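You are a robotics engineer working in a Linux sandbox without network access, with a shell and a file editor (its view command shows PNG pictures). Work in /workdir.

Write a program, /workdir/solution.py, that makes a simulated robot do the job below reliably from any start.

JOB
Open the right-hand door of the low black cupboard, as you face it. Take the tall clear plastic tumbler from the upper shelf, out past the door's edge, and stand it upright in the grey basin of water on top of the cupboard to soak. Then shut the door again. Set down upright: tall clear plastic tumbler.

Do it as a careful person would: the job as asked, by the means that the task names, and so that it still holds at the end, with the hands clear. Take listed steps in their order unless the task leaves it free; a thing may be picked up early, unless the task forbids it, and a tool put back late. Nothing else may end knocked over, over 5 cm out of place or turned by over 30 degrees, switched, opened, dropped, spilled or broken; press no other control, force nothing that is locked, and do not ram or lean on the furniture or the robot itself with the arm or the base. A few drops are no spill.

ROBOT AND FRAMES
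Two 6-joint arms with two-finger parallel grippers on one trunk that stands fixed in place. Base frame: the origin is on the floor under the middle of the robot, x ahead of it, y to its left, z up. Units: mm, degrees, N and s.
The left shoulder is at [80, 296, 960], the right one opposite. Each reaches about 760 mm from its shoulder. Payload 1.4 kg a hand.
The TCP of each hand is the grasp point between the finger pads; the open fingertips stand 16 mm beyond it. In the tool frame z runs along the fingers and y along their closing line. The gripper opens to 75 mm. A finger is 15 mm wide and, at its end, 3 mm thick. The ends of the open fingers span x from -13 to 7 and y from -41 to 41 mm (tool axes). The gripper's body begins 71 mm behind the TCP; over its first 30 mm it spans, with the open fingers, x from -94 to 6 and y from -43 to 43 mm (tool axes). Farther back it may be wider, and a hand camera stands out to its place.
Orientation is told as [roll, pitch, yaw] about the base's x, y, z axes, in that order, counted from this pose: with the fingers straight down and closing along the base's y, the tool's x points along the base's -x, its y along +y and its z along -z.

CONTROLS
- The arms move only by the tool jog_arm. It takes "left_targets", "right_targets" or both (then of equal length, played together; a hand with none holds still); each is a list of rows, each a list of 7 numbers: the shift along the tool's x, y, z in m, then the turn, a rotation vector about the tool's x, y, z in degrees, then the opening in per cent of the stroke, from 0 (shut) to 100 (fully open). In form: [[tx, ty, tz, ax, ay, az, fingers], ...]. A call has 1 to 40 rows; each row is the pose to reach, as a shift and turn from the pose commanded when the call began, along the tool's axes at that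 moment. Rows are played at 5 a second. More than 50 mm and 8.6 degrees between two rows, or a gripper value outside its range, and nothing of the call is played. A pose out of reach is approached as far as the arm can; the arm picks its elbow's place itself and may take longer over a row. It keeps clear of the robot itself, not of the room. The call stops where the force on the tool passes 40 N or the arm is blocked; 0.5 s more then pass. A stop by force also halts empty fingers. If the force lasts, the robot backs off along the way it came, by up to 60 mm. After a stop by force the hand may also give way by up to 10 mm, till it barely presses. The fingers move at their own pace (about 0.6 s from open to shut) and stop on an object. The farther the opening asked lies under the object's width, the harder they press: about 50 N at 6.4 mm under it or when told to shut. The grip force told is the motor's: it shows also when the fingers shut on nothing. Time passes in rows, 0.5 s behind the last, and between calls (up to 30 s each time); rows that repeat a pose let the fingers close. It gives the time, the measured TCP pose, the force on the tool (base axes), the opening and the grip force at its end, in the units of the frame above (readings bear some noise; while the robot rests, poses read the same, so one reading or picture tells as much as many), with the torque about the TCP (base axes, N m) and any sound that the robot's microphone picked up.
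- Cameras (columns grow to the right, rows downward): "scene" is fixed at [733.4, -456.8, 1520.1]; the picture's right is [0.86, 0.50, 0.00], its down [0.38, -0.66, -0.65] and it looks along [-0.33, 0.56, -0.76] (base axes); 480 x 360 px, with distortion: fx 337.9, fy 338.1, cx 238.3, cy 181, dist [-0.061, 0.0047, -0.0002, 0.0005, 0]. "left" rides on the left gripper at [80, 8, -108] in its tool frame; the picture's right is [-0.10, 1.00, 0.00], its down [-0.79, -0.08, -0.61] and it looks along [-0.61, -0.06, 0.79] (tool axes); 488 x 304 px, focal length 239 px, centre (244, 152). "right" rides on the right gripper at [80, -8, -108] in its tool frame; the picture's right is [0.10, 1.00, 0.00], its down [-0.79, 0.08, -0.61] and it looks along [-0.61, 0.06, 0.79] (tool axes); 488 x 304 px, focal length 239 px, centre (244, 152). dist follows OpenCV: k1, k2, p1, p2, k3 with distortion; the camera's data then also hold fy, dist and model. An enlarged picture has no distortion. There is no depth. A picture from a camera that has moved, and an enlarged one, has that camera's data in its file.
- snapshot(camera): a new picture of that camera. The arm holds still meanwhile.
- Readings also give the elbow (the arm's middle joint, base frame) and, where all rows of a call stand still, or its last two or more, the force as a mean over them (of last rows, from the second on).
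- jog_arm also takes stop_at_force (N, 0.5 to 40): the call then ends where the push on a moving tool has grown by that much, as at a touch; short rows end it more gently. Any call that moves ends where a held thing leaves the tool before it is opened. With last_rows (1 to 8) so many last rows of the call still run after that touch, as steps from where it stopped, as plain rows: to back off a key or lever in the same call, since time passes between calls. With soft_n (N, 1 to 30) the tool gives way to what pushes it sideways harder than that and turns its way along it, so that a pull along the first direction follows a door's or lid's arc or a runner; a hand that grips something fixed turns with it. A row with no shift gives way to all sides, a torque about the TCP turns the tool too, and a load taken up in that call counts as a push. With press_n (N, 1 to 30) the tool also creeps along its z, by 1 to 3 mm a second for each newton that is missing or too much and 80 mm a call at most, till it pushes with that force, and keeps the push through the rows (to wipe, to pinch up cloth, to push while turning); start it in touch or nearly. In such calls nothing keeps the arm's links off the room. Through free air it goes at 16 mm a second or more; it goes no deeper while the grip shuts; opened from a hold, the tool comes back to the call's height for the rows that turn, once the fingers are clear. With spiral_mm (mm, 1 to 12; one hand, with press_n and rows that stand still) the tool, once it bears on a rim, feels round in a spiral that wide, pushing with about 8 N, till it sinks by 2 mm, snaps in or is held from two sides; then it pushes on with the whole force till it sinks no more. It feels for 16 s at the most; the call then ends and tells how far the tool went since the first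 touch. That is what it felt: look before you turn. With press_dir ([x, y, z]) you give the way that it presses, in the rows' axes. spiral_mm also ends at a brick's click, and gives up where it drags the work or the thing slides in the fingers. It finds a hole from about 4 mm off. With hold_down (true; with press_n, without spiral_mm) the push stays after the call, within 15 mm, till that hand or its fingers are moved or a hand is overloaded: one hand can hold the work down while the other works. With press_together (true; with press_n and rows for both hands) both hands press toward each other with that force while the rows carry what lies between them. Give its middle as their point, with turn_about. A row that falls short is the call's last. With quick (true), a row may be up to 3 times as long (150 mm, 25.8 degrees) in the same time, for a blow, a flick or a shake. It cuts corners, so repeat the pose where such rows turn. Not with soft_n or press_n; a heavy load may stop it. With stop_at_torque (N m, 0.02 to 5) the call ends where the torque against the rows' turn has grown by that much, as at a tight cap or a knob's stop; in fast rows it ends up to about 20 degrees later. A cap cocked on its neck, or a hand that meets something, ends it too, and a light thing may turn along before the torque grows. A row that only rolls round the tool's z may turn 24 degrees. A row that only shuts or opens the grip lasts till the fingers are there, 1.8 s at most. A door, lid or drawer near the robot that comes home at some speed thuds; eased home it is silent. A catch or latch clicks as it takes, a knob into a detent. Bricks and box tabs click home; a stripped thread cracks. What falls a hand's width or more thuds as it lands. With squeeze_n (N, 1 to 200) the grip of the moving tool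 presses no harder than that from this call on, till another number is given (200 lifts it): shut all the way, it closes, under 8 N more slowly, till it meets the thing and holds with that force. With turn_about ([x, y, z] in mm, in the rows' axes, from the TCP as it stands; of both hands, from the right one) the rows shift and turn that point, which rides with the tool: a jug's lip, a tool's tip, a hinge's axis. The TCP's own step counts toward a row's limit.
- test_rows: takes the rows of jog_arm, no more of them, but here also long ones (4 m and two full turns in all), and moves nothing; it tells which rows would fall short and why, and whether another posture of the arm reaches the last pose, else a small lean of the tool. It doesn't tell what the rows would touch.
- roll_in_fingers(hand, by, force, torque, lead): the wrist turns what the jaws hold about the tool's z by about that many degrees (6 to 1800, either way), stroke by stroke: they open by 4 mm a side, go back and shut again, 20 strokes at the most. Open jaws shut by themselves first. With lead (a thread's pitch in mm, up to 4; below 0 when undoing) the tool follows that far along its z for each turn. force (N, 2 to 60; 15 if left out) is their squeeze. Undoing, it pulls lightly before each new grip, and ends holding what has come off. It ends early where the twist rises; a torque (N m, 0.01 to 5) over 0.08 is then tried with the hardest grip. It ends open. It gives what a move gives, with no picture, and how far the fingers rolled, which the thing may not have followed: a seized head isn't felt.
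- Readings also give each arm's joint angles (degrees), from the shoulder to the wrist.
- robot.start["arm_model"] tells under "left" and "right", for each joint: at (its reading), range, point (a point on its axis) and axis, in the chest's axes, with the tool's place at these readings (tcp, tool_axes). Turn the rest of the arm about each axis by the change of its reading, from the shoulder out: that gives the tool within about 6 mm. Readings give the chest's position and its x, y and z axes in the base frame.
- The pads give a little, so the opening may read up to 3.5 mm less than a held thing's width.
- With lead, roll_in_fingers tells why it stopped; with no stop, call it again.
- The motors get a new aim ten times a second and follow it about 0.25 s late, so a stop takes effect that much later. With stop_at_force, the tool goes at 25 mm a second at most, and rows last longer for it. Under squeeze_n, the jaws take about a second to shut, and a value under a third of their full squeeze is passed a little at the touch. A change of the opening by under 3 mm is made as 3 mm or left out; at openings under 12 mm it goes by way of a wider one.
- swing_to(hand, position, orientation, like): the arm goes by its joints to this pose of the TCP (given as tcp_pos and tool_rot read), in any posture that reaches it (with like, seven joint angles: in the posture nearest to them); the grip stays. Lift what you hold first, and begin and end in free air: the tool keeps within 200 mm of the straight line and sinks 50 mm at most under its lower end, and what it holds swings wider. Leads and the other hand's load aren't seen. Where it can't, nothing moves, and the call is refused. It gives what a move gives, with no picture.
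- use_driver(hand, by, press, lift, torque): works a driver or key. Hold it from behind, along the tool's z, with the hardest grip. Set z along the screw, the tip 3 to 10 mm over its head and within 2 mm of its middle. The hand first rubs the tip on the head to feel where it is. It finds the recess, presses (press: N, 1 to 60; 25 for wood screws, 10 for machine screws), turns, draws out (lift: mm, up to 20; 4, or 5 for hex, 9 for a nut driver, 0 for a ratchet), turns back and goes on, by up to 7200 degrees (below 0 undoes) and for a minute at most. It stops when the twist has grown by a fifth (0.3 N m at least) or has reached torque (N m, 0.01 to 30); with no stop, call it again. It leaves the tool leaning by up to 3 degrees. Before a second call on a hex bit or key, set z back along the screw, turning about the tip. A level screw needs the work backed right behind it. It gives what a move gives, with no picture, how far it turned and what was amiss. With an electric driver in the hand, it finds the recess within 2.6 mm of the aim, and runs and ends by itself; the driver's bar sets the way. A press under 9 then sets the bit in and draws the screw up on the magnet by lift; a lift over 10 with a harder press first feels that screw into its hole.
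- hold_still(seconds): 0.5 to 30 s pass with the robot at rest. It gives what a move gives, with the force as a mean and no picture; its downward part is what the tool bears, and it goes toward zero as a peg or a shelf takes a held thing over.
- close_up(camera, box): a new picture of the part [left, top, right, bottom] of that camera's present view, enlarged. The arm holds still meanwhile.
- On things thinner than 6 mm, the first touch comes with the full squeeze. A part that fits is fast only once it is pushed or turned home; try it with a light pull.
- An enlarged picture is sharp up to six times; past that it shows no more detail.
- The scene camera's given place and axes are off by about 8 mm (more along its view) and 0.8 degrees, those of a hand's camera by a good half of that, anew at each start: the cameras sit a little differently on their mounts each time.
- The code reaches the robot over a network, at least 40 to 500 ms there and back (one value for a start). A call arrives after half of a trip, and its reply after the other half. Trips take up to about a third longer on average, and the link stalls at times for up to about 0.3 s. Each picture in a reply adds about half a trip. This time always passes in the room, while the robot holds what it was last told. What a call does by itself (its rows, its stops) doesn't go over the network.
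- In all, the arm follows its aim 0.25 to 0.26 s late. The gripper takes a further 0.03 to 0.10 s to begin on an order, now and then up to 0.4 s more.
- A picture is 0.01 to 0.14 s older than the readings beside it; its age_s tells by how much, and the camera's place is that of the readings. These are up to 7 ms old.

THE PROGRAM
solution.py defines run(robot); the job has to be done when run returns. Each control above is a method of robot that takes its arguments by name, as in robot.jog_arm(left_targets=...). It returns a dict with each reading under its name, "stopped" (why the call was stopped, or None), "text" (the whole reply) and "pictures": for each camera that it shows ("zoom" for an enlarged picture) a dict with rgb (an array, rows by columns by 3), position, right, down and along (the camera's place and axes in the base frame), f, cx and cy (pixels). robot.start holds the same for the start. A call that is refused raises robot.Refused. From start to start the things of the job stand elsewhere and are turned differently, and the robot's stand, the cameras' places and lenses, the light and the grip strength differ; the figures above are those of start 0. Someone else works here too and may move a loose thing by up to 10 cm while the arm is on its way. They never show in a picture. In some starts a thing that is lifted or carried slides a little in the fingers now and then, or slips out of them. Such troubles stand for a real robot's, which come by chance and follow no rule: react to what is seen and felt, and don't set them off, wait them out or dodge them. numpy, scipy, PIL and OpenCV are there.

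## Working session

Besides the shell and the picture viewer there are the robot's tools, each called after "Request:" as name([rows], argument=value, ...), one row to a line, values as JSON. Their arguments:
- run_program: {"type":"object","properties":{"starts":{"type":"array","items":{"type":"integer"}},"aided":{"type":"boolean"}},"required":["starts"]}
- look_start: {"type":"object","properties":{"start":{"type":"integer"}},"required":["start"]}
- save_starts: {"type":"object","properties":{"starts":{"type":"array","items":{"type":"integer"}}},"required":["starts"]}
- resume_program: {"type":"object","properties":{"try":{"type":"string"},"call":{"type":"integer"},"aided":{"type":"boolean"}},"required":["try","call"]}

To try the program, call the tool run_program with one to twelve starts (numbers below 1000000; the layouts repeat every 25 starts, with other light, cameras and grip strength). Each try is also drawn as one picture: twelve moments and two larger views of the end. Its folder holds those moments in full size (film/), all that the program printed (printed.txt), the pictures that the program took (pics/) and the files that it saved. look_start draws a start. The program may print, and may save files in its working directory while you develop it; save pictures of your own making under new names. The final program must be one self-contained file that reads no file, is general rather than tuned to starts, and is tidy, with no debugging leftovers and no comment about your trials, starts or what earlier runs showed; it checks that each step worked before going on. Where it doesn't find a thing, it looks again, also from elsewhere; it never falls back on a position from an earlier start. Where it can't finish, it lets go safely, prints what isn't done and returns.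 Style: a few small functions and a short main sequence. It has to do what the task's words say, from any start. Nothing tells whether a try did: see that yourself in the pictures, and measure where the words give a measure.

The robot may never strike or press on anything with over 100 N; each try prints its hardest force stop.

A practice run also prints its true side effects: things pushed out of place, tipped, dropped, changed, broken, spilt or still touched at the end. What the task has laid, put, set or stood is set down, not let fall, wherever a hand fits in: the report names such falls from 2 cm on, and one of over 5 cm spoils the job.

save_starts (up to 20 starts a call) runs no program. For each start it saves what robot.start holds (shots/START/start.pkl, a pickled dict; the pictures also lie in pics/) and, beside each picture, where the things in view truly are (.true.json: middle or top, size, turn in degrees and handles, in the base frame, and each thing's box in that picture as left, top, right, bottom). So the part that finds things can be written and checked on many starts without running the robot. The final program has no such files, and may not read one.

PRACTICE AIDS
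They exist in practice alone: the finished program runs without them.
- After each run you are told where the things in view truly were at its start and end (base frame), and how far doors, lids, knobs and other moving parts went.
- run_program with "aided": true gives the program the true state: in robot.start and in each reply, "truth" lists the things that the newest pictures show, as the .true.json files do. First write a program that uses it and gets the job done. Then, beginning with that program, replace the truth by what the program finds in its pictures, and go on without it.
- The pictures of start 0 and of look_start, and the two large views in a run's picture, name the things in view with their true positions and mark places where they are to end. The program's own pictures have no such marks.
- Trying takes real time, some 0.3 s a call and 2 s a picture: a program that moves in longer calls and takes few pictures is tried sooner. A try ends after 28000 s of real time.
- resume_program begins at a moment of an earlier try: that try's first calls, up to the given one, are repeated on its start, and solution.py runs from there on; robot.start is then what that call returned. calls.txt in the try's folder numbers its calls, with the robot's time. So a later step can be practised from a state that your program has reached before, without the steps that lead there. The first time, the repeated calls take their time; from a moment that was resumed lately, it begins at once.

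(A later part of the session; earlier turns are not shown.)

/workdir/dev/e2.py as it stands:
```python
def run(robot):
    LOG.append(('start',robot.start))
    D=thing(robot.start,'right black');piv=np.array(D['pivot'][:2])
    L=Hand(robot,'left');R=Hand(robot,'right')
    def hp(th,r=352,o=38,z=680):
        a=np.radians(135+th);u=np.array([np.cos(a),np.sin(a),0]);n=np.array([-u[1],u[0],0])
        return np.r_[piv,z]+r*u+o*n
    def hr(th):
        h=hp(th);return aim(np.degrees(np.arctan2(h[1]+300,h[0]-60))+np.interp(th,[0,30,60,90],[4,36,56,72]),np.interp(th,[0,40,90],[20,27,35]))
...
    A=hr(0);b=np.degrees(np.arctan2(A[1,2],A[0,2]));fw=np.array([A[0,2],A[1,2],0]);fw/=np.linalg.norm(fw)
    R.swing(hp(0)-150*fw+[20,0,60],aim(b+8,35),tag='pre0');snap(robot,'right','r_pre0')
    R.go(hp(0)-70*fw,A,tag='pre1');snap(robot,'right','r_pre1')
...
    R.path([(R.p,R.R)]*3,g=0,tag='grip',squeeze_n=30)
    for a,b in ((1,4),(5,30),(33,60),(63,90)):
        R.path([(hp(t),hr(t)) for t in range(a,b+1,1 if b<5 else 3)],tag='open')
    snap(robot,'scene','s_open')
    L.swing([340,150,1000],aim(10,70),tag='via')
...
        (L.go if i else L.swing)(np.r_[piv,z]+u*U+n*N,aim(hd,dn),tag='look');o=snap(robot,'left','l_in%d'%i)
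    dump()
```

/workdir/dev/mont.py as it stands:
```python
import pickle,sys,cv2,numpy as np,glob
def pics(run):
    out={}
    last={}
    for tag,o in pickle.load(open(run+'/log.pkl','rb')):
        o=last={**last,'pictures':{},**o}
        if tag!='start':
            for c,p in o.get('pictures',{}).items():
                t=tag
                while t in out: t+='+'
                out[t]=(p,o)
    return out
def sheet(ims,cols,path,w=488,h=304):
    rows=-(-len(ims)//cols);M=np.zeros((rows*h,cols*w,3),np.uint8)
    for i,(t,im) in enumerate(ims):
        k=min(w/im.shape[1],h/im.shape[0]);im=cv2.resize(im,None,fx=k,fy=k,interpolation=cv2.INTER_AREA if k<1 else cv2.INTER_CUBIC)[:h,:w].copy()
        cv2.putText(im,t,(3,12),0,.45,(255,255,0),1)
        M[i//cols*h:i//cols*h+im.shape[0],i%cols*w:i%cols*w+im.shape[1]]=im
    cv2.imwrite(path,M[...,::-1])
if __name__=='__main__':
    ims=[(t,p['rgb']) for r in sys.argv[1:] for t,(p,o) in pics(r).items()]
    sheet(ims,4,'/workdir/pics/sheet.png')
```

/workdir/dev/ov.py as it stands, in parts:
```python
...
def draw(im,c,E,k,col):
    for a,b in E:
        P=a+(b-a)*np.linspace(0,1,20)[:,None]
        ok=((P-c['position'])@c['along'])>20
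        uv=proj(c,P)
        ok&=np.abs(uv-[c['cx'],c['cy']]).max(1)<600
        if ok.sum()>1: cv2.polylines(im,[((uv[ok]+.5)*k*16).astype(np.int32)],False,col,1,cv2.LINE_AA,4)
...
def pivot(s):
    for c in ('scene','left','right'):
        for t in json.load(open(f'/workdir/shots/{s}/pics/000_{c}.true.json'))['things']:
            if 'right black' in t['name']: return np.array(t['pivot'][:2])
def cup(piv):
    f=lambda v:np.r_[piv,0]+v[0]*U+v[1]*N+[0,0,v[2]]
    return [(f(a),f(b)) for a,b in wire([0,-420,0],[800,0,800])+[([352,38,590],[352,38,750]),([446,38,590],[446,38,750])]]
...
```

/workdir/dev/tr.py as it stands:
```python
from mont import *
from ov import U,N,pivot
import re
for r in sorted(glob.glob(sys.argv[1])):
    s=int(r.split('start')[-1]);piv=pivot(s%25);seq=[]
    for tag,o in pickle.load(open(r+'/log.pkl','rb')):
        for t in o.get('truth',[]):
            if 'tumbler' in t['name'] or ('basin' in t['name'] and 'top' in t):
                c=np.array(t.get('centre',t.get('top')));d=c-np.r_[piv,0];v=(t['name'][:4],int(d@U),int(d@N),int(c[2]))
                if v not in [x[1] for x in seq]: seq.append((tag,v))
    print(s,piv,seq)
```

```bash
cd /workdir/dev; python3 tr.py '../runs/01[01]*' | sed "s/('start', //; s/, 804//; s/, 519//"; python3 tr.py '../runs/007*[89]' | cut -c1-150
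```

```text
10 [633.  41.] [('l_over', ('wate', 91, -182)), ('l_in0', ('tall', 357, -63))]
12 [669.   6.] [('wate', 132, -183)), ('s_open', ('tall', 262, -62))]
13 [704. -29.] [('l_over', ('wate', 218, -207)), ('s_open', ('tall', 307, -62))]
14 [669.  77.] [('wate', 149, -231)), ('l_in0', ('tall', 365, -62))]
15 [669.   6.] [('wate', 109, -205)), ('s_open', ('tall', 179, -104))]
16 [633. 112.] [('wate', 147, -115)), ('l_in0', ('tall', 120, -84))]
17 [704.  42.] [('s_open', ('tall', 278, -62)), ('l_in1', ('wate', 157, -259))]
18 [669.  77.] [('wate', 195, -117)), ('s_open', ('tall', 262, -62))]
19 [633.  42.] [('wate', 173, -265)), ('s_open', ('tall', 363, -94))]
20 [775. -29.] [('wate', 218, -174)), ('s_open', ('tall', 252, -62))]
21 [598.  77.] [('wate', 152, -172)), ('s_open', ('tall', 280, -62))]
22 [704. -29.] [('wate', 123, -149)), ('s_open', ('tall', 264, -55))]
23 [633.  41.] [('wate', 199, -265)), ('s_open', ('tall', 282, -63))]
24 [669.  77.] [('wate', 186, -154)), ('s_open', ('tall', 118, -75))]
8 [598.  77.] [('start', ('wate', 203, -183, 804)), ('l_in0', ('tall', 355, -111, 519)), ('grip', ('tall', 352, -111, 520)), ('lift', ('tall', 357, -1
9 [704. -29.] [('start', ('wate', 132, -239, 804)), ('l_in0', ('tall', 277, -52, 519)), ('grip', ('tall', 272, -52, 520)), ('lift', ('tall', 284, -48,
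```

```bash
cd /workdir; ls; ls dev runs; cat dev/lib0.py dev/e3.py
```

```text
dev
pics
runs
shots
solution.py
start0
summ.py
summ2.py
dev:
an1.py
an2.py
an3.py
an4.py
an5.py
cam.py
col.py
e1.py
e2.py
e3.py
e4.py
gs.py
kin.py
lib0.py
mont.py
ov.py
tr.py

runs:
002_start1
004_start0
005_start0
005_start11
006_start1
006_start2
006_start3
006_start4
006_start5
006_start6
007_start7
007_start8
007_start9
008_start13
009_start13
010_start10
010_start12
010_start13
010_start14
010_start15
010_start16
010_start17
010_start18
010_start19
010_start20
010_start21
010_start22
011_start23
011_start24
import numpy as np, pickle, json
from scipy.spatial.transform import Rotation as Rot
R0=np.diag([-1.,1,-1])
def rpy2R(r): return Rot.from_euler('xyz',r,degrees=True).as_matrix()@R0
def R2rpy(R): return Rot.from_matrix(R@R0).as_euler('xyz',degrees=True)
def aim(head,down,roll=0):
    return Rot.from_euler('ZY',[head,down-90],degrees=True).as_matrix()@R0@Rot.from_euler('z',roll,degrees=True).as_matrix()
LOG=[]
def note(*a): print(*a,file=open('notes.txt','a'))
class Hand:
    def __init__(s,robot,h):
        s.r=robot;s.h=h;s.last=robot.start
        s.p=np.array(s.last[h+'_tcp_pos'],float);s.R=rpy2R(s.last[h+'_tool_rot']);s.g=100
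    def meas(s): return np.array(s.last[s.h+'_tcp_pos']),rpy2R(s.last[s.h+'_tool_rot'])
    def rep(s,tag):
        o=s.last;h=s.h;p,R=s.meas()
        note(tag,'t',o['time'],h,'cmd',s.p.round(0),'err',(p-s.p).round(1),np.degrees(Rot.from_matrix(R@s.R.T).as_rotvec()).round(1),'F',o[h+'_ft_force'],'w',o[h+'_gripper_width'],o[h+'_grasp_force'],'q',o[h+'_joint angles'],'stop',o['stopped'],list(o.get('pictures',{})))
        LOG.append((tag,o))
    def path(s,poses,g=None,step=35,turn=6,tag='',**kw):
        if g is not None: s.g=g
        seq=[];p,R=s.p,s.R
        for q,Q in poses:
            q=np.array(q,float);rv=Rot.from_matrix(R.T@Q).as_rotvec()
            n=int(max(1,np.ceil(np.linalg.norm(q-p)/step),np.ceil(np.degrees(np.linalg.norm(rv))/turn)))
            seq+=[(p+(q-p)*k/n,R@Rot.from_rotvec(rv*k/n).as_matrix()) for k in range(1,n+1)]
            p,R=q,Q
        for i in range(0,len(seq),40):
            rows=[[*(s.R.T@(q-s.p)/1000),*np.degrees(Rot.from_matrix(s.R.T@Q).as_rotvec()),s.g] for q,Q in seq[i:i+40]]
            s.last=s.r.jog_arm(**{s.h+'_targets':[[float(v) for v in r] for r in rows]},**kw)
            s.p,s.R=seq[i:i+40][-1]
            s.rep(tag)
            if s.last['stopped']: s.p,s.R=s.meas();break
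        return s.last
    def go(s,p,R=None,**kw): return s.path([(p,s.R if R is None else R)],**kw)
    def swing(s,p,R,tag='',**kw):
        s.last=s.r.swing_to(hand=s.h,position=[float(v) for v in p],orientation=[float(v) for v in R2rpy(R)],**kw);s.p=np.array(p,float);s.R=R;s.rep(tag)
def thing(o,name):
    t=o['truth']
    if isinstance(t,dict): t=t['things']
    for x in t:
        if name in x['name']: return x
def dump(): pickle.dump(LOG,open('log.pkl','wb'))
U=np.array([-1,1,0])/2**.5;N=np.array([-1,-1,0])/2**.5
def snap(robot,cam,tag):
    o=robot.snapshot(camera=cam);LOG.append((tag,o));return o
def run(robot):
    LOG.append(('start',robot.start))
    D=thing(robot.start,'right black');piv=np.array(D['pivot'][:2])
    L=Hand(robot,'left');R=Hand(robot,'right')
    def hp(th,r=352,o=38,z=680):
        a=np.radians(135+th);u=np.array([np.cos(a),np.sin(a),0]);n=np.array([-u[1],u[0],0])
        return np.r_[piv,z]+r*u+o*n
    def hr(th):
        h=hp(th);return aim(np.degrees(np.arctan2(h[1]+300,h[0]-60))+np.interp(th,[0,30,60,90],[4,36,56,72]),np.interp(th,[0,40,90],[20,27,35]))
    L.swing([330,250,1120],aim(10,58),tag='park');snap(robot,'left','l_over')
    R.swing([330,-70,920],aim(65,47),tag='over');snap(robot,'right','r_over');snap(robot,'scene','s_over')
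    A=hr(0);b=np.degrees(np.arctan2(A[1,2],A[0,2]));fw=np.array([A[0,2],A[1,2],0]);fw/=np.linalg.norm(fw)
    R.swing(hp(0)-150*fw+[20,0,60],aim(b+8,35),tag='pre0');snap(robot,'right','r_pre0')
    R.go(hp(0)-70*fw,A,tag='pre1');snap(robot,'right','r_pre1')
    R.go(hp(0),tag='at',step=15);snap(robot,'right','r_at')
    R.path([(R.p,R.R)]*3,g=0,tag='grip',squeeze_n=30)
    for a,b in ((1,4),(5,30),(33,60),(63,90)):
        R.path([(hp(t),hr(t)) for t in range(a,b+1,1 if b<5 else 3)],tag='open')
    snap(robot,'scene','s_open')
    L.swing([340,150,1000],aim(10,70),tag='via')
    def dirv(h): return np.array([np.cos(np.radians(h)),np.sin(np.radians(h)),0])
    def bear(p): return np.degrees(np.arctan2(p[1]-300,p[0]-60))
    Z=np.array([0,0,1.])
    L.swing(np.r_[piv,630]+250*U+140*N,aim(35,48),tag='look');o=snap(robot,'left','l_in0')
    dn=20
    def tum(): return np.r_[thing(o,'tumbler')['centre'][:2],553]
    t=tum();hd=np.clip(bear(t)+50,10,52);f=dirv(hd)
    L.go(t-130*f+15*Z,aim(hd,30),tag='a');o=snap(robot,'left','l_in1');t=tum()
    L.go(t-70*f,aim(hd,dn),tag='b');o=snap(robot,'left','l_in2');t=tum()
    L.go(t-35*f,tag='c',step=15);o=snap(robot,'left','l_in3');t=tum()
    L.go(t,tag='at',step=12);o=snap(robot,'left','l_at')
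    L.path([(L.p,L.R)],g=0,tag='grip',squeeze_n=20)
    L.go(t+20*Z,tag='lift',step=10);o=snap(robot,'left','l_lift')
    out=t-150*f+25*Z;top=np.r_[out[:2],1010]
    L.path([(out,L.R),(np.r_[out[:2],780],L.R),(top,aim(bear(top)+25,dn))],tag='up');snap(robot,'left','l_top');o=snap(robot,'scene','s_top')
    b=np.array(thing(o,'basin').get('top') or thing(o,'basin')['centre']);b[2]=804+104;hb=bear(b);fb=dirv(hb)
    L.go(np.r_[(b-200*fb)[:2],1010],aim(hb+25,50),tag='lb0');snap(robot,'left','l_b0')
    L.go(np.r_[(b-110*fb)[:2],990],aim(hb+25,45),tag='lb1');snap(robot,'left','l_b1')
    L.go(b-20*fb+75*Z,aim(hb,dn),tag='hover');snap(robot,'left','l_hover');snap(robot,'scene','s_hover')
    L.go(b+25*Z,tag='in',step=15);snap(robot,'left','l_inb')
    for k in range(6):
        L.go(L.p-7*Z,tag='down')
    snap(robot,'left','l_down')
    L.path([(L.p,L.R)],g=100,tag='rel');snap(robot,'left','l_rel')
    L.path([(b-70*fb+20*Z,L.R),(b-200*fb+100*Z,aim(hb,45))],tag='back');snap(robot,'left','l_back')
    L.swing([330,250,1120],aim(10,58),tag='park')
    for a,b in ((87,60),(57,30),(27,6),(5,0),(-1,-1)):
        R.path([(hp(t),hr(t)) for t in range(a,b-1,-1 if a<6 else -3)],tag='close');note(R.last['text'].split('chest axes')[0][:0],[l for l in R.last['text'].split('\n') if 'sound' in l or 'hear' in l])
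    R.path([(R.p,R.R)],g=60,tag='open')
    R.go(hp(0)-80*fw,tag='away');snap(robot,'right','r_end')
    dump()
```

```bash
cd /workdir/dev; cat kin.py col.py cam.py ov.py mont.py tr.py e2.py
```

```text
import numpy as np, pickle
from scipy.spatial.transform import Rotation as Rot
from scipy.optimize import least_squares
R0=np.diag([-1.,1,-1])
def rpy2R(r): return Rot.from_euler('xyz',r,degrees=True).as_matrix()@R0
def R2rpy(R): return Rot.from_matrix(R@R0).as_euler('xyz',degrees=True)
def rod(a,t):
    K=np.array([[0,-a[2],a[1]],[a[2],0,-a[0]],[-a[1],a[0],0]])
    return np.eye(3)+np.sin(t)*K+(1-np.cos(t))*K@K
class Arm:
    def __init__(s,start,h):
        m=start['arm_model'][h]; s.J=[0,1,3,4,5,6]
        s.at=np.array(m['at'])[s.J]; s.rng=np.array(m['range'])[s.J]
        c=np.array(start['chest position'])
        s.pt=np.array(m['point'])[s.J]+c; s.ax=np.array(m['axis'])[s.J]; s.ax/=np.linalg.norm(s.ax,axis=1)[:,None]
        s.tcp=np.array(m['tcp'])+c; s.R=np.array(m['tool_axes']).T
    def fk(s,q,full=False):
        R=np.eye(3);t=np.zeros(3);P=[];A=[]
        for p,a,d in zip(s.pt,s.ax,np.radians(np.array(q)-s.at)):
            P.append(R@p+t);A.append(R@a)
            r=rod(a,d); t=R@(p-r@p)+t; R=R@r
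        if full: return R@s.tcp+t,R@s.R,np.array(P),np.array(A)
        return R@s.tcp+t,R@s.R
    def ik(s,p,R,q0=None,margin=0):
        q=np.array(s.at if q0 is None else q0,float)
        for i in range(60):
            a,B,P,A=s.fk(q,True)
            e=np.r_[p-a,200*Rot.from_matrix(R@B.T).as_rotvec()]
            if np.linalg.norm(e)<.2: break
            J=np.vstack([np.cross(A,a-P).T,200*A.T])
            d=np.degrees(np.linalg.solve(J.T@J+100*np.eye(6),J.T@e))
            d*=min(1,20/np.abs(d).max())
            q=np.clip(q+d,s.rng[:,0]+margin,s.rng[:,1]-margin)
        return q,np.linalg.norm(e)
def aim(head,down,roll=0):
    "tool z at compass heading head, pitched down by down"
    return Rot.from_euler('ZY',[head,down-90],degrees=True).as_matrix()@R0@Rot.from_euler('z',roll,degrees=True).as_matrix()
if __name__=='__main__':
    st=pickle.load(open('../shots/0/start.pkl','rb'))
    L=Arm(st,'left');Rr=Arm(st,'right')
    print(rpy2R(st['left_tool_rot']),L.R)
    np.set_printoptions(precision=0,suppress=True,linewidth=200)
    for piv in [(598,77),(633,112),(633,41),(704,41),(704,-29),(775,-29)]:
        print('piv',piv)
        for nm,A in(('L',L),('R',Rr)):
          for th in range(0,106,15):
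            a=np.radians(135+th);u=np.array([np.cos(a),np.sin(a),0]);n=np.array([-u[1],u[0],0])
            h=np.r_[piv,700]+352*u+38*n
            out=''
            for down in (30,45,60):
                ok=[rel for rel in range(-90,91,15) if A.ik(h,aim(45+th+rel,down),margin=2)[1]<1]
                out+=' d%d:%s'%(down,(ok[0],ok[-1]) if ok else None)
            print(nm,th,h,out)
from kin import *
U=np.array([-1,1,0])/2**.5;N=np.array([-1,-1,0])/2**.5
def spheres(A,q):
    p,R,P,ax=A.fk(q,True)
    S=[];nm=[]
    def add(n,c,r): S.append([*c,r]);nm.append(n)
    for t in np.linspace(.3,1,6): add('upper',P[1]+(P[2]-P[1])*t,30)
    add('elbow',P[2],45)
    d=P[3]-P[2];d/=np.linalg.norm(d);up=np.cross(d,ax[2])
    f=rod(ax[2],np.radians(13.8))@d   # forearm direction
    e2=P[3]-f*245
    add('elbow2',e2,42)
    for t in np.linspace(0,1,7): add('fore',e2+(P[3]-e2)*t,30)
    add('w5',P[3],42); add('w6',P[4],38); add('w6',P[4]+ax[4]*0,38)
    T=lambda x,y,z:p+R@[x,y,z]
    for z in(-110,-140,-170): add('grip',T(-44,0,z),33)
    for x in(-84,-44,-4):
        for y in(-35,35): add('plate',T(x,y,-82),12)
    add('cam',T(85,0,-118),22);add('rod',T(40,0,-130),10)
    for y in(-39,39): add('tip',T(-3,y,10),6);add('fing',T(-35,y,-35),10)
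    return np.array(S),nm
def box(P,lo,hi):
    d=np.maximum(np.array(lo)-P,P-np.array(hi));return np.linalg.norm(np.maximum(d,0),axis=1)+np.minimum(d.max(1),0)
def clear(A,q,piv,th=0,basin=None,shelf=450):
    S,nm=spheres(A,q);P=S[:,:3];r=S[:,3];d=P-np.r_[piv,0]
    C=np.stack([d@U,d@N,d[:,2]],1)
    a=np.radians(th);Dr=np.stack([C[:,0]*np.cos(a)+C[:,1]*np.sin(a),-C[:,0]*np.sin(a)+C[:,1]*np.cos(a),C[:,2]],1)
    O={'plat':box(P,[-80,-430,820],[162,430,875]),'top':box(C,[0,-420,780],[800,-18,800]),'ldoor':box(C,[400,-18,80],[800,0,800]),
       'lh':box(C,[438,0,585],[452,45,755]),'side':box(C,[0,-420,0],[18,-18,800]),'shelf':box(C,[0,-420,shelf-18],[800,-25,shelf]),
       'door':box(Dr,[0,-18,80],[397,0,797]),'ped':np.where(P[:,2]<870,np.hypot(P[:,0]-60,P[:,1])-55,999)}
    cc=np.r_[piv,0]+459*U-173*N;b=np.radians(-57);e=P-cc
    O['carton']=box(np.stack([e[:,0]*np.cos(b)+e[:,1]*np.sin(b),-e[:,0]*np.sin(b)+e[:,1]*np.cos(b),e[:,2]],1),[-100,-80,800],[100,80,1000])
    if basin is not None: O['basin']=np.hypot(np.maximum(np.hypot(*(P[:,:2]-basin).T)-84,0),np.maximum(P[:,2]-857,0))
    best=min(((v-r).min(),k,nm[(v-r).argmin()]) for k,v in O.items())
    return best
if __name__=='__main__':
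    st=pickle.load(open('../shots/0/start.pkl','rb'))
    L=Arm(st,'left');np.set_printoptions(precision=0,suppress=True,linewidth=200)
    S,nm=spheres(L,L.at);print([(n,s) for n,s in zip(nm,S) if n in('elbow','elbow2','w5')])
    for piv in [(598,77),(633,41),(704,-29),(775,-29)]:
      for u in (276,180):
        t=np.r_[piv,550]+u*U-63*N;print('piv',piv,t)
        for dn in (10,20,30,40,50):
            o=''
            for hd in (-15,0,15,30,45,60):
                q,e=L.ik(t,aim(hd,dn),[10,70,120,-40,90,0],margin=2)
                c=clear(L,q,piv,90)
                o+='%-22s'%('-' if e>1 else '%d %s/%s'%c)
            print(dn,o)
import numpy as np, cv2, pickle
def axes(c): return np.array([c['right'],c['down'],c['along']],float)
def proj(c,P):
    X=(np.asarray(P,float)-c['position'])@axes(c).T
    x=X[...,0]/X[...,2];y=X[...,1]/X[...,2]
    if 'dist' in c:
        k1,k2,p1,p2,k3=c['dist'];r=x*x+y*y;s=1+k1*r+k2*r*r+k3*r**3
        x,y=x*s+2*p1*x*y+p2*(r+2*x*x),y*s+p1*(r+2*y*y)+2*p2*x*y
    return np.stack([c['cx']+c['f']*x,c['cy']+c.get('fy',c['f'])*y],-1)
def ray(c,uv):
    uv=np.asarray(uv,float)
    K=np.array([[c['f'],0,c['cx']],[0,c.get('fy',c['f']),c['cy']],[0,0,1]])
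    xy=cv2.undistortPoints(uv.reshape(-1,1,2),K,np.array(c.get('dist',np.zeros(5)),float)).reshape(uv.shape)
    d=np.concatenate([xy,np.ones(uv.shape[:-1]+(1,))],-1)@axes(c)
    return d/np.linalg.norm(d,axis=-1,keepdims=True)
def onz(c,uv,z):
    d=ray(c,uv);return c['position']+d*((z-c['position'][2])/d[...,2])[...,None]
def load(s): return pickle.load(open(f'/workdir/shots/{s}/start.pkl','rb'))
from cam import *
import json,sys
def wire(lo,hi):
    import itertools
    V=np.array(list(itertools.product(*zip(lo,hi))),float)
    return [(V[i],V[j]) for i in range(8) for j in range(i) if (V[i]!=V[j]).sum()==1]
def draw(im,c,E,k,col):
    for a,b in E:
        P=a+(b-a)*np.linspace(0,1,20)[:,None]
        ok=((P-c['position'])@c['along'])>20
        uv=proj(c,P)
        ok&=np.abs(uv-[c['cx'],c['cy']]).max(1)<600
        if ok.sum()>1: cv2.polylines(im,[((uv[ok]+.5)*k*16).astype(np.int32)],False,col,1,cv2.LINE_AA,4)
U=np.array([-1,1,0])/2**.5;N=np.array([-1,-1,0])/2**.5
def pivot(s):
    for c in ('scene','left','right'):
        for t in json.load(open(f'/workdir/shots/{s}/pics/000_{c}.true.json'))['things']:
            if 'right black' in t['name']: return np.array(t['pivot'][:2])
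def cup(piv):
    f=lambda v:np.r_[piv,0]+v[0]*U+v[1]*N+[0,0,v[2]]
    return [(f(a),f(b)) for a,b in wire([0,-420,0],[800,0,800])+[([352,38,590],[352,38,750]),([446,38,590],[446,38,750])]]
if __name__=='__main__':
    out=[]
    for s in (9,15,19,22):
        c=load(s)['pictures']['scene'];k=2
        im=cv2.resize((255*(c['rgb']/255.)**.6).astype(np.uint8),None,fx=k,fy=k,interpolation=cv2.INTER_CUBIC)
        draw(im,c,wire([-70,-420,850],[180,420,890]),k,(255,0,0));draw(im,c,cup(pivot(s)),k,(0,255,0))
        out.append(im)
    cv2.imwrite('../pics/ov.png',np.vstack([np.hstack(out[:2]),np.hstack(out[2:])])[...,::-1])
import pickle,sys,cv2,numpy as np,glob
def pics(run):
    out={}
    last={}
    for tag,o in pickle.load(open(run+'/log.pkl','rb')):
        o=last={**last,'pictures':{},**o}
        if tag!='start':
            for c,p in o.get('pictures',{}).items():
                t=tag
                while t in out: t+='+'
                out[t]=(p,o)
    return out
def sheet(ims,cols,path,w=488,h=304):
    rows=-(-len(ims)//cols);M=np.zeros((rows*h,cols*w,3),np.uint8)
    for i,(t,im) in enumerate(ims):
        k=min(w/im.shape[1],h/im.shape[0]);im=cv2.resize(im,None,fx=k,fy=k,interpolation=cv2.INTER_AREA if k<1 else cv2.INTER_CUBIC)[:h,:w].copy()
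        cv2.putText(im,t,(3,12),0,.45,(255,255,0),1)
        M[i//cols*h:i//cols*h+im.shape[0],i%cols*w:i%cols*w+im.shape[1]]=im
    cv2.imwrite(path,M[...,::-1])
if __name__=='__main__':
    ims=[(t,p['rgb']) for r in sys.argv[1:] for t,(p,o) in pics(r).items()]
    sheet(ims,4,'/workdir/pics/sheet.png')
from mont import *
from ov import U,N,pivot
import re
for r in sorted(glob.glob(sys.argv[1])):
    s=int(r.split('start')[-1]);piv=pivot(s%25);seq=[]
    for tag,o in pickle.load(open(r+'/log.pkl','rb')):
        for t in o.get('truth',[]):
            if 'tumbler' in t['name'] or ('basin' in t['name'] and 'top' in t):
                c=np.array(t.get('centre',t.get('top')));d=c-np.r_[piv,0];v=(t['name'][:4],int(d@U),int(d@N),int(c[2]))
                if v not in [x[1] for x in seq]: seq.append((tag,v))
    print(s,piv,seq)
def run(robot):
    LOG.append(('start',robot.start))
    D=thing(robot.start,'right black');piv=np.array(D['pivot'][:2])
    L=Hand(robot,'left');R=Hand(robot,'right')
    def hp(th,r=352,o=38,z=680):
        a=np.radians(135+th);u=np.array([np.cos(a),np.sin(a),0]);n=np.array([-u[1],u[0],0])
        return np.r_[piv,z]+r*u+o*n
    def hr(th):
        h=hp(th);return aim(np.degrees(np.arctan2(h[1]+300,h[0]-60))+np.interp(th,[0,30,60,90],[4,36,56,72]),np.interp(th,[0,40,90],[20,27,35]))
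    L.swing([330,250,1120],aim(10,58),tag='park');snap(robot,'left','l_over')
    R.swing([330,-70,920],aim(65,47),tag='over');snap(robot,'right','r_over')
    A=hr(0);b=np.degrees(np.arctan2(A[1,2],A[0,2]));fw=np.array([A[0,2],A[1,2],0]);fw/=np.linalg.norm(fw)
    R.swing(hp(0)-150*fw+[20,0,60],aim(b+8,35),tag='pre0');snap(robot,'right','r_pre0')
    R.go(hp(0)-70*fw,A,tag='pre1');snap(robot,'right','r_pre1')
    R.go(hp(0),tag='at',step=15);pass
    R.path([(R.p,R.R)]*3,g=0,tag='grip',squeeze_n=30)
    for a,b in ((1,4),(5,30),(33,60),(63,90)):
        R.path([(hp(t),hr(t)) for t in range(a,b+1,1 if b<5 else 3)],tag='open')
    snap(robot,'scene','s_open')
    L.swing([340,150,1000],aim(10,70),tag='via')
    for i,(u,n,z,hd,dn) in enumerate([(240,140,630,46,50),(250,90,580,48,36)]):
        (L.go if i else L.swing)(np.r_[piv,z]+u*U+n*N,aim(hd,dn),tag='look');o=snap(robot,'left','l_in%d'%i)
    dump()
```

```bash
cd /workdir/dev; python mont.py ../runs/007_start9; python - <<'E'
from mont import *
P=pics('../runs/007_start9')
print(list(P))
p,o=P['r_over']
print({k:v for k,v in p.items() if k!='rgb'})
print(o['truth'])
E
```

```text
['l_over', 'r_over', 's_over', 'r_pre0', 'r_pre1', 'r_at', 's_open', 'l_in0', 'l_in1', 'l_in2', 'l_in3', 'l_at', 'l_lift', 'l_top', 's_top', 'l_b0', 'l_b1', 'l_hover', 's_hover', 'l_inb', 'l_down', 'l_rel', 'l_back', 'r_end']
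{'position': array([ 280.6, -192.8,  941.1]), 'right': array([-0.9328,  0.3549, -0.0619]), 'down': array([0.0035, 0.1808, 0.9835]), 'along': array([ 0.3603,  0.9173, -0.1699]), 'f': 239.3, 'cx': 244.0, 'cy': 152.0, 'age_s': 0.017}
[{'name': 'right black cupboard door', 'centre': [569.0, 118.0, 441.0], 'handles': [[428.0, 193.0, 670.0]], 'moves': 'turns', 'axis': [0.0, 0.0, 1.0], 'pivot': [704.0, -29.0, 440.0], 'now': 0.0, 'shut_open': [0.0, 108.0]}, {'name': 'water basin', 'top': [780.0, 234.0, 804.0], 'size': [96.0, 96.0], 'yaw': 21.0}, {'name': 'carton front flap', 'centre': [468.0, 395.0, 998.0], 'handles': [[501.0, 417.0, 998.0]], 'moves': 'turns', 'axis': [0.54, -0.84, 0.0], 'pivot': [435.0, 374.0, 998.0], 'now': -0.0, 'shut_open': [0.0, 200.0]}, {'name': 'carton right flap', 'centre': [537.0, 363.0, 994.0], 'handles': [[518.0, 392.0, 994.0]], 'moves': 'turns', 'axis': [0.84, 0.54, 0.0], 'pivot': [557.0, 333.0, 994.0], 'now': -0.0, 'shut_open': [0.0, 200.0]}, {'name': 'carton left flap', 'centre': [467.0, 472.0, 994.0], 'handles': [[486.0, 442.0, 994.0]], 'moves': 'turns', 'axis': [-0.84, -0.54, 0.0], 'pivot': [448.0, 501.0, 994.0], 'now': -0.0, 'shut_open': [0.0, 200.0]}, {'name': 'carton back flap', 'centre': [536.0, 439.0, 998.0], 'handles': [[503.0, 418.0, 998.0]], 'moves': 'turns', 'axis': [-0.54, 0.84, 0.0], 'pivot': [569.0, 461.0, 998.0], 'now': -0.0, 'shut_open': [0.0, 200.0]}, {'name': 'spares carton', 'centre': [502.0, 417.0, 896.0], 'size': [200.0, 160.0, 192.0], 'yaw': -57.0, 'tilt': 0, 'foot_top_z': [800.0, 992.0]}]
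```

View /workdir/pics/sheet.png

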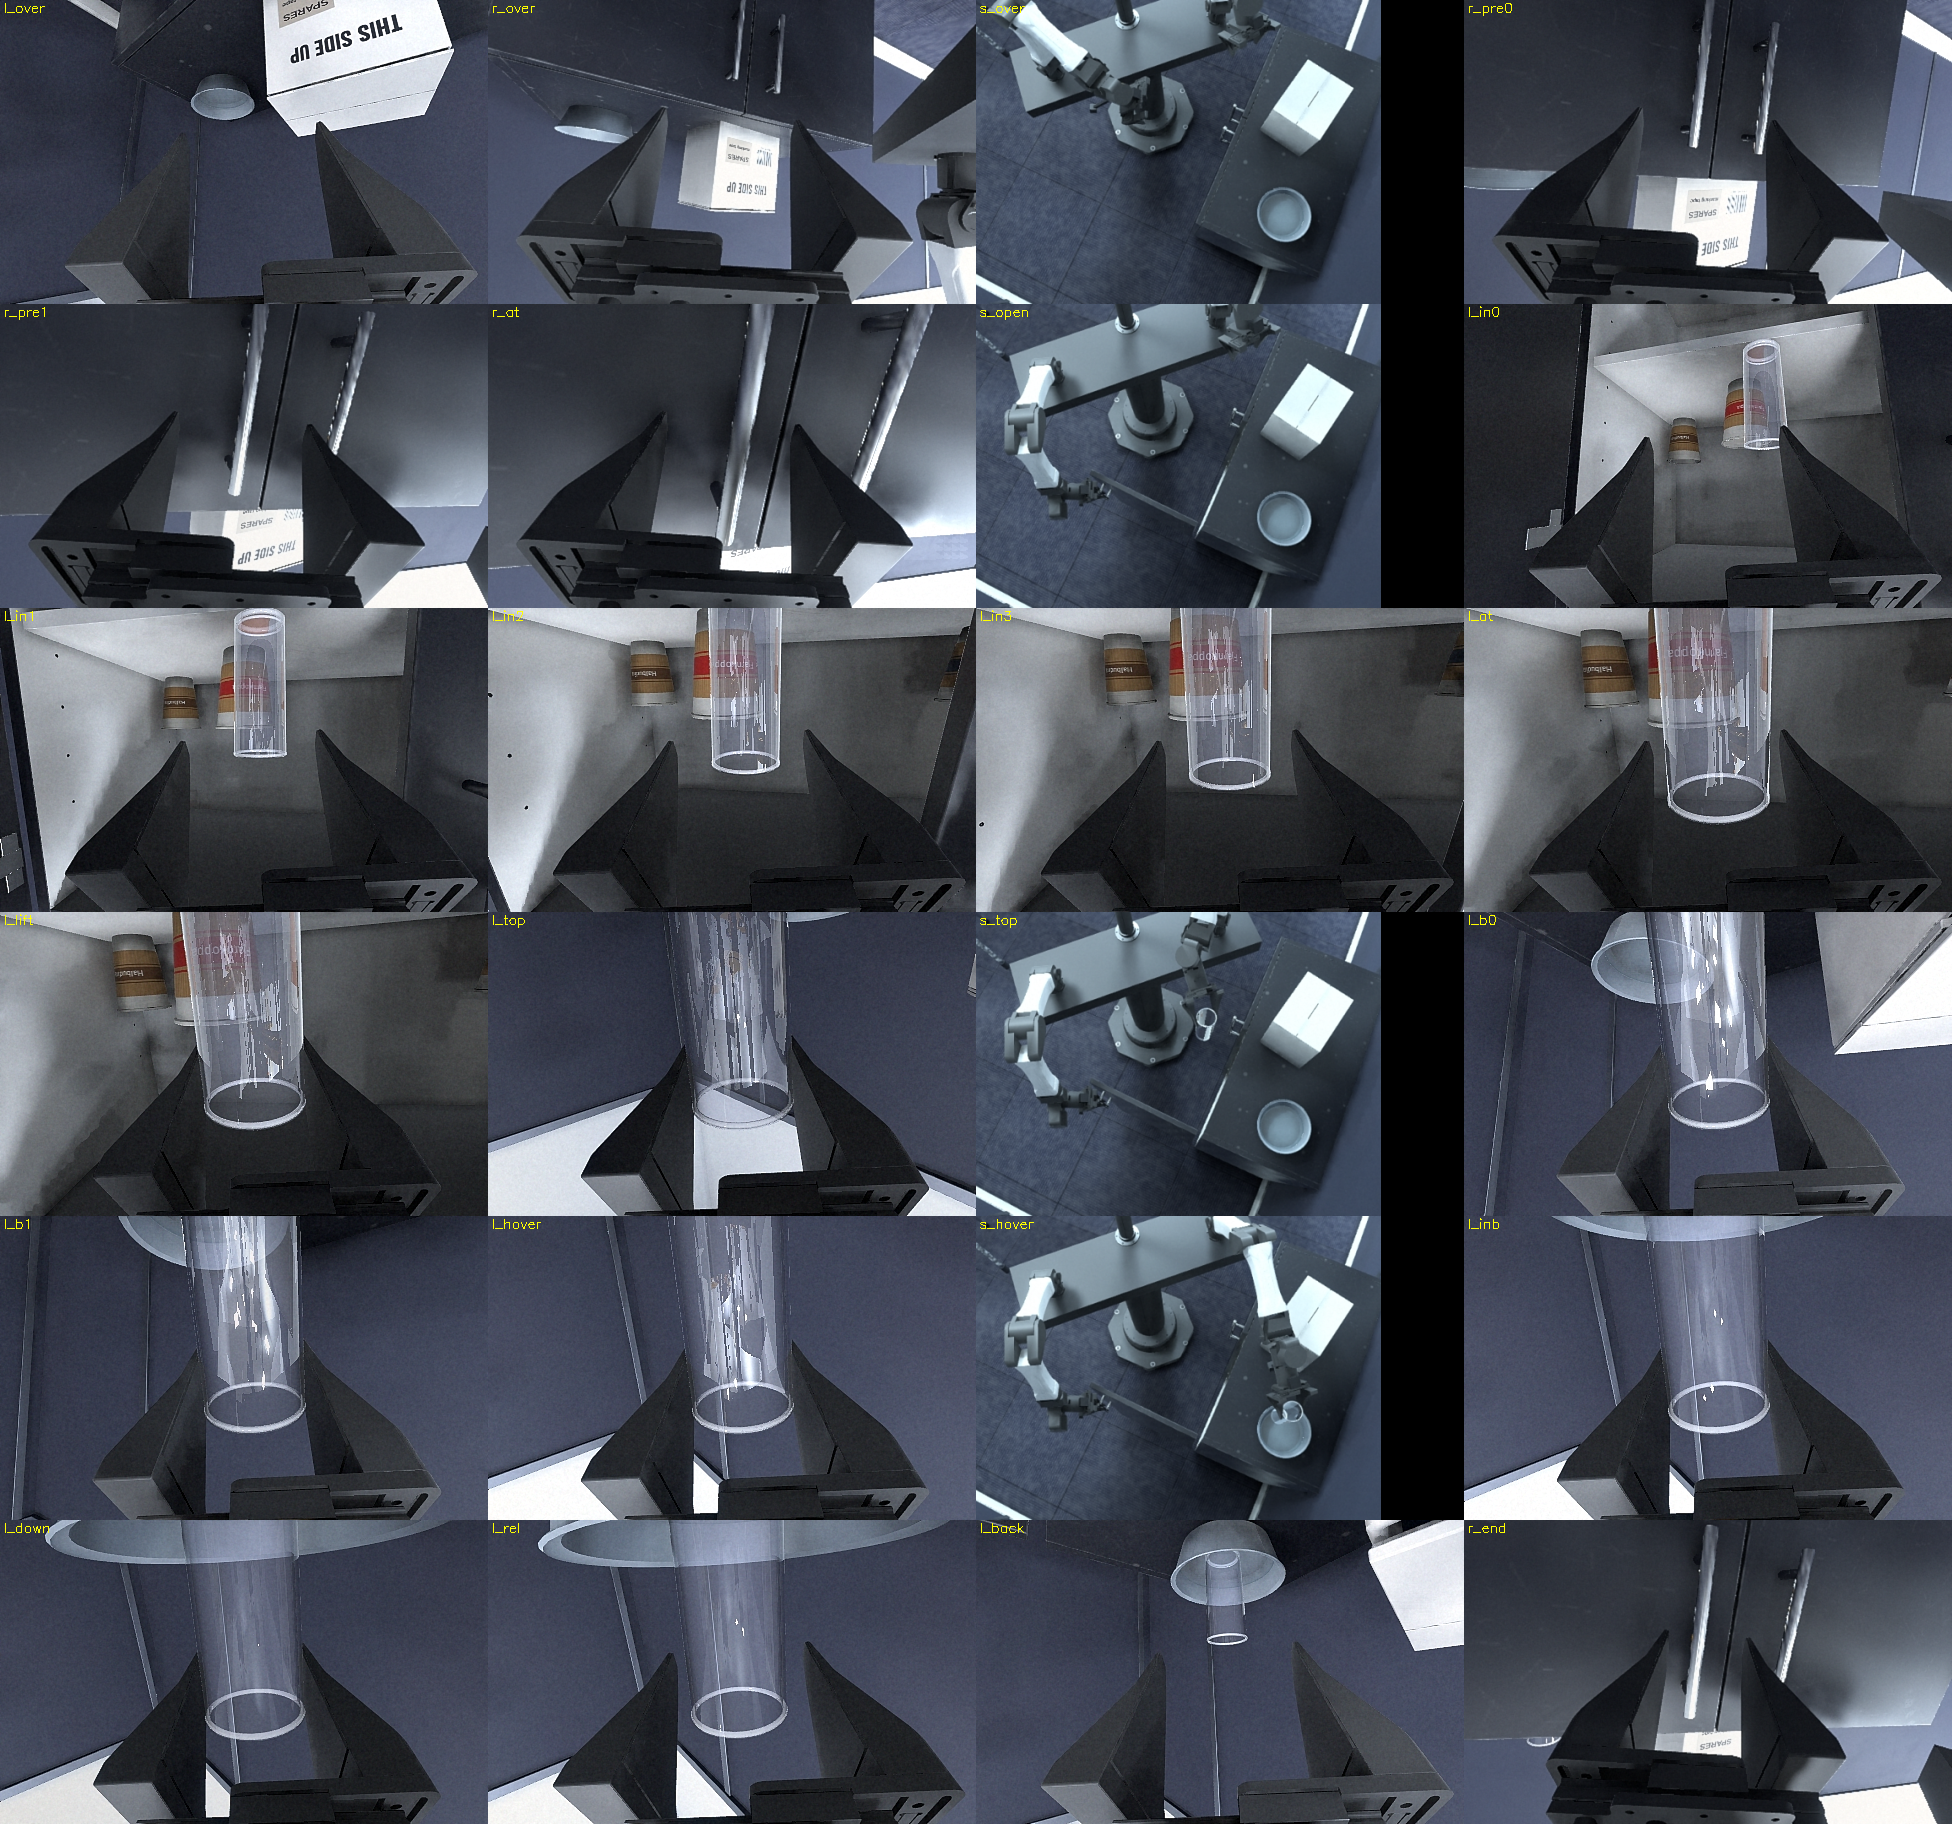

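```bash
cd /workdir/dev; cat > data.py <<'E'
from mont import *
from ov import *
def allruns(pat='../runs/0[01]*_start*'):
    out={}
    for r in sorted(glob.glob(pat)):
        try: P=pics(r)
        except Exception: continue
        s=int(r.split('start')[-1])
        if 'r_over' in P: out[s]=P
    return out
def tr(o,name):
    for t in o.get('truth',[]):
        if name in t['name']: return t
def circ(c,r,z,n=24):
    a=np.linspace(0,2*np.pi,n+1);P=np.c_[c[0]+r*np.cos(a),c[1]+r*np.sin(a),np.full(n+1,z)]
    return list(zip(P[:-1],P[1:]))
E
python - <<'E'
from data import *
D=allruns()
for tag in ('r_over','r_pre0'):
    ims=[]
    for s in sorted(D)[:24]:
        p,o=D[s][tag];im=(255*(p['rgb']/255.)**.7).astype(np.uint8).copy()
        draw(im,p,cup(pivot(s)),1,(0,255,0));ims.append((f'{s}',im))
    sheet(ims,4,f'/workdir/pics/{tag}.png')
E
```

```text
(no output)
```

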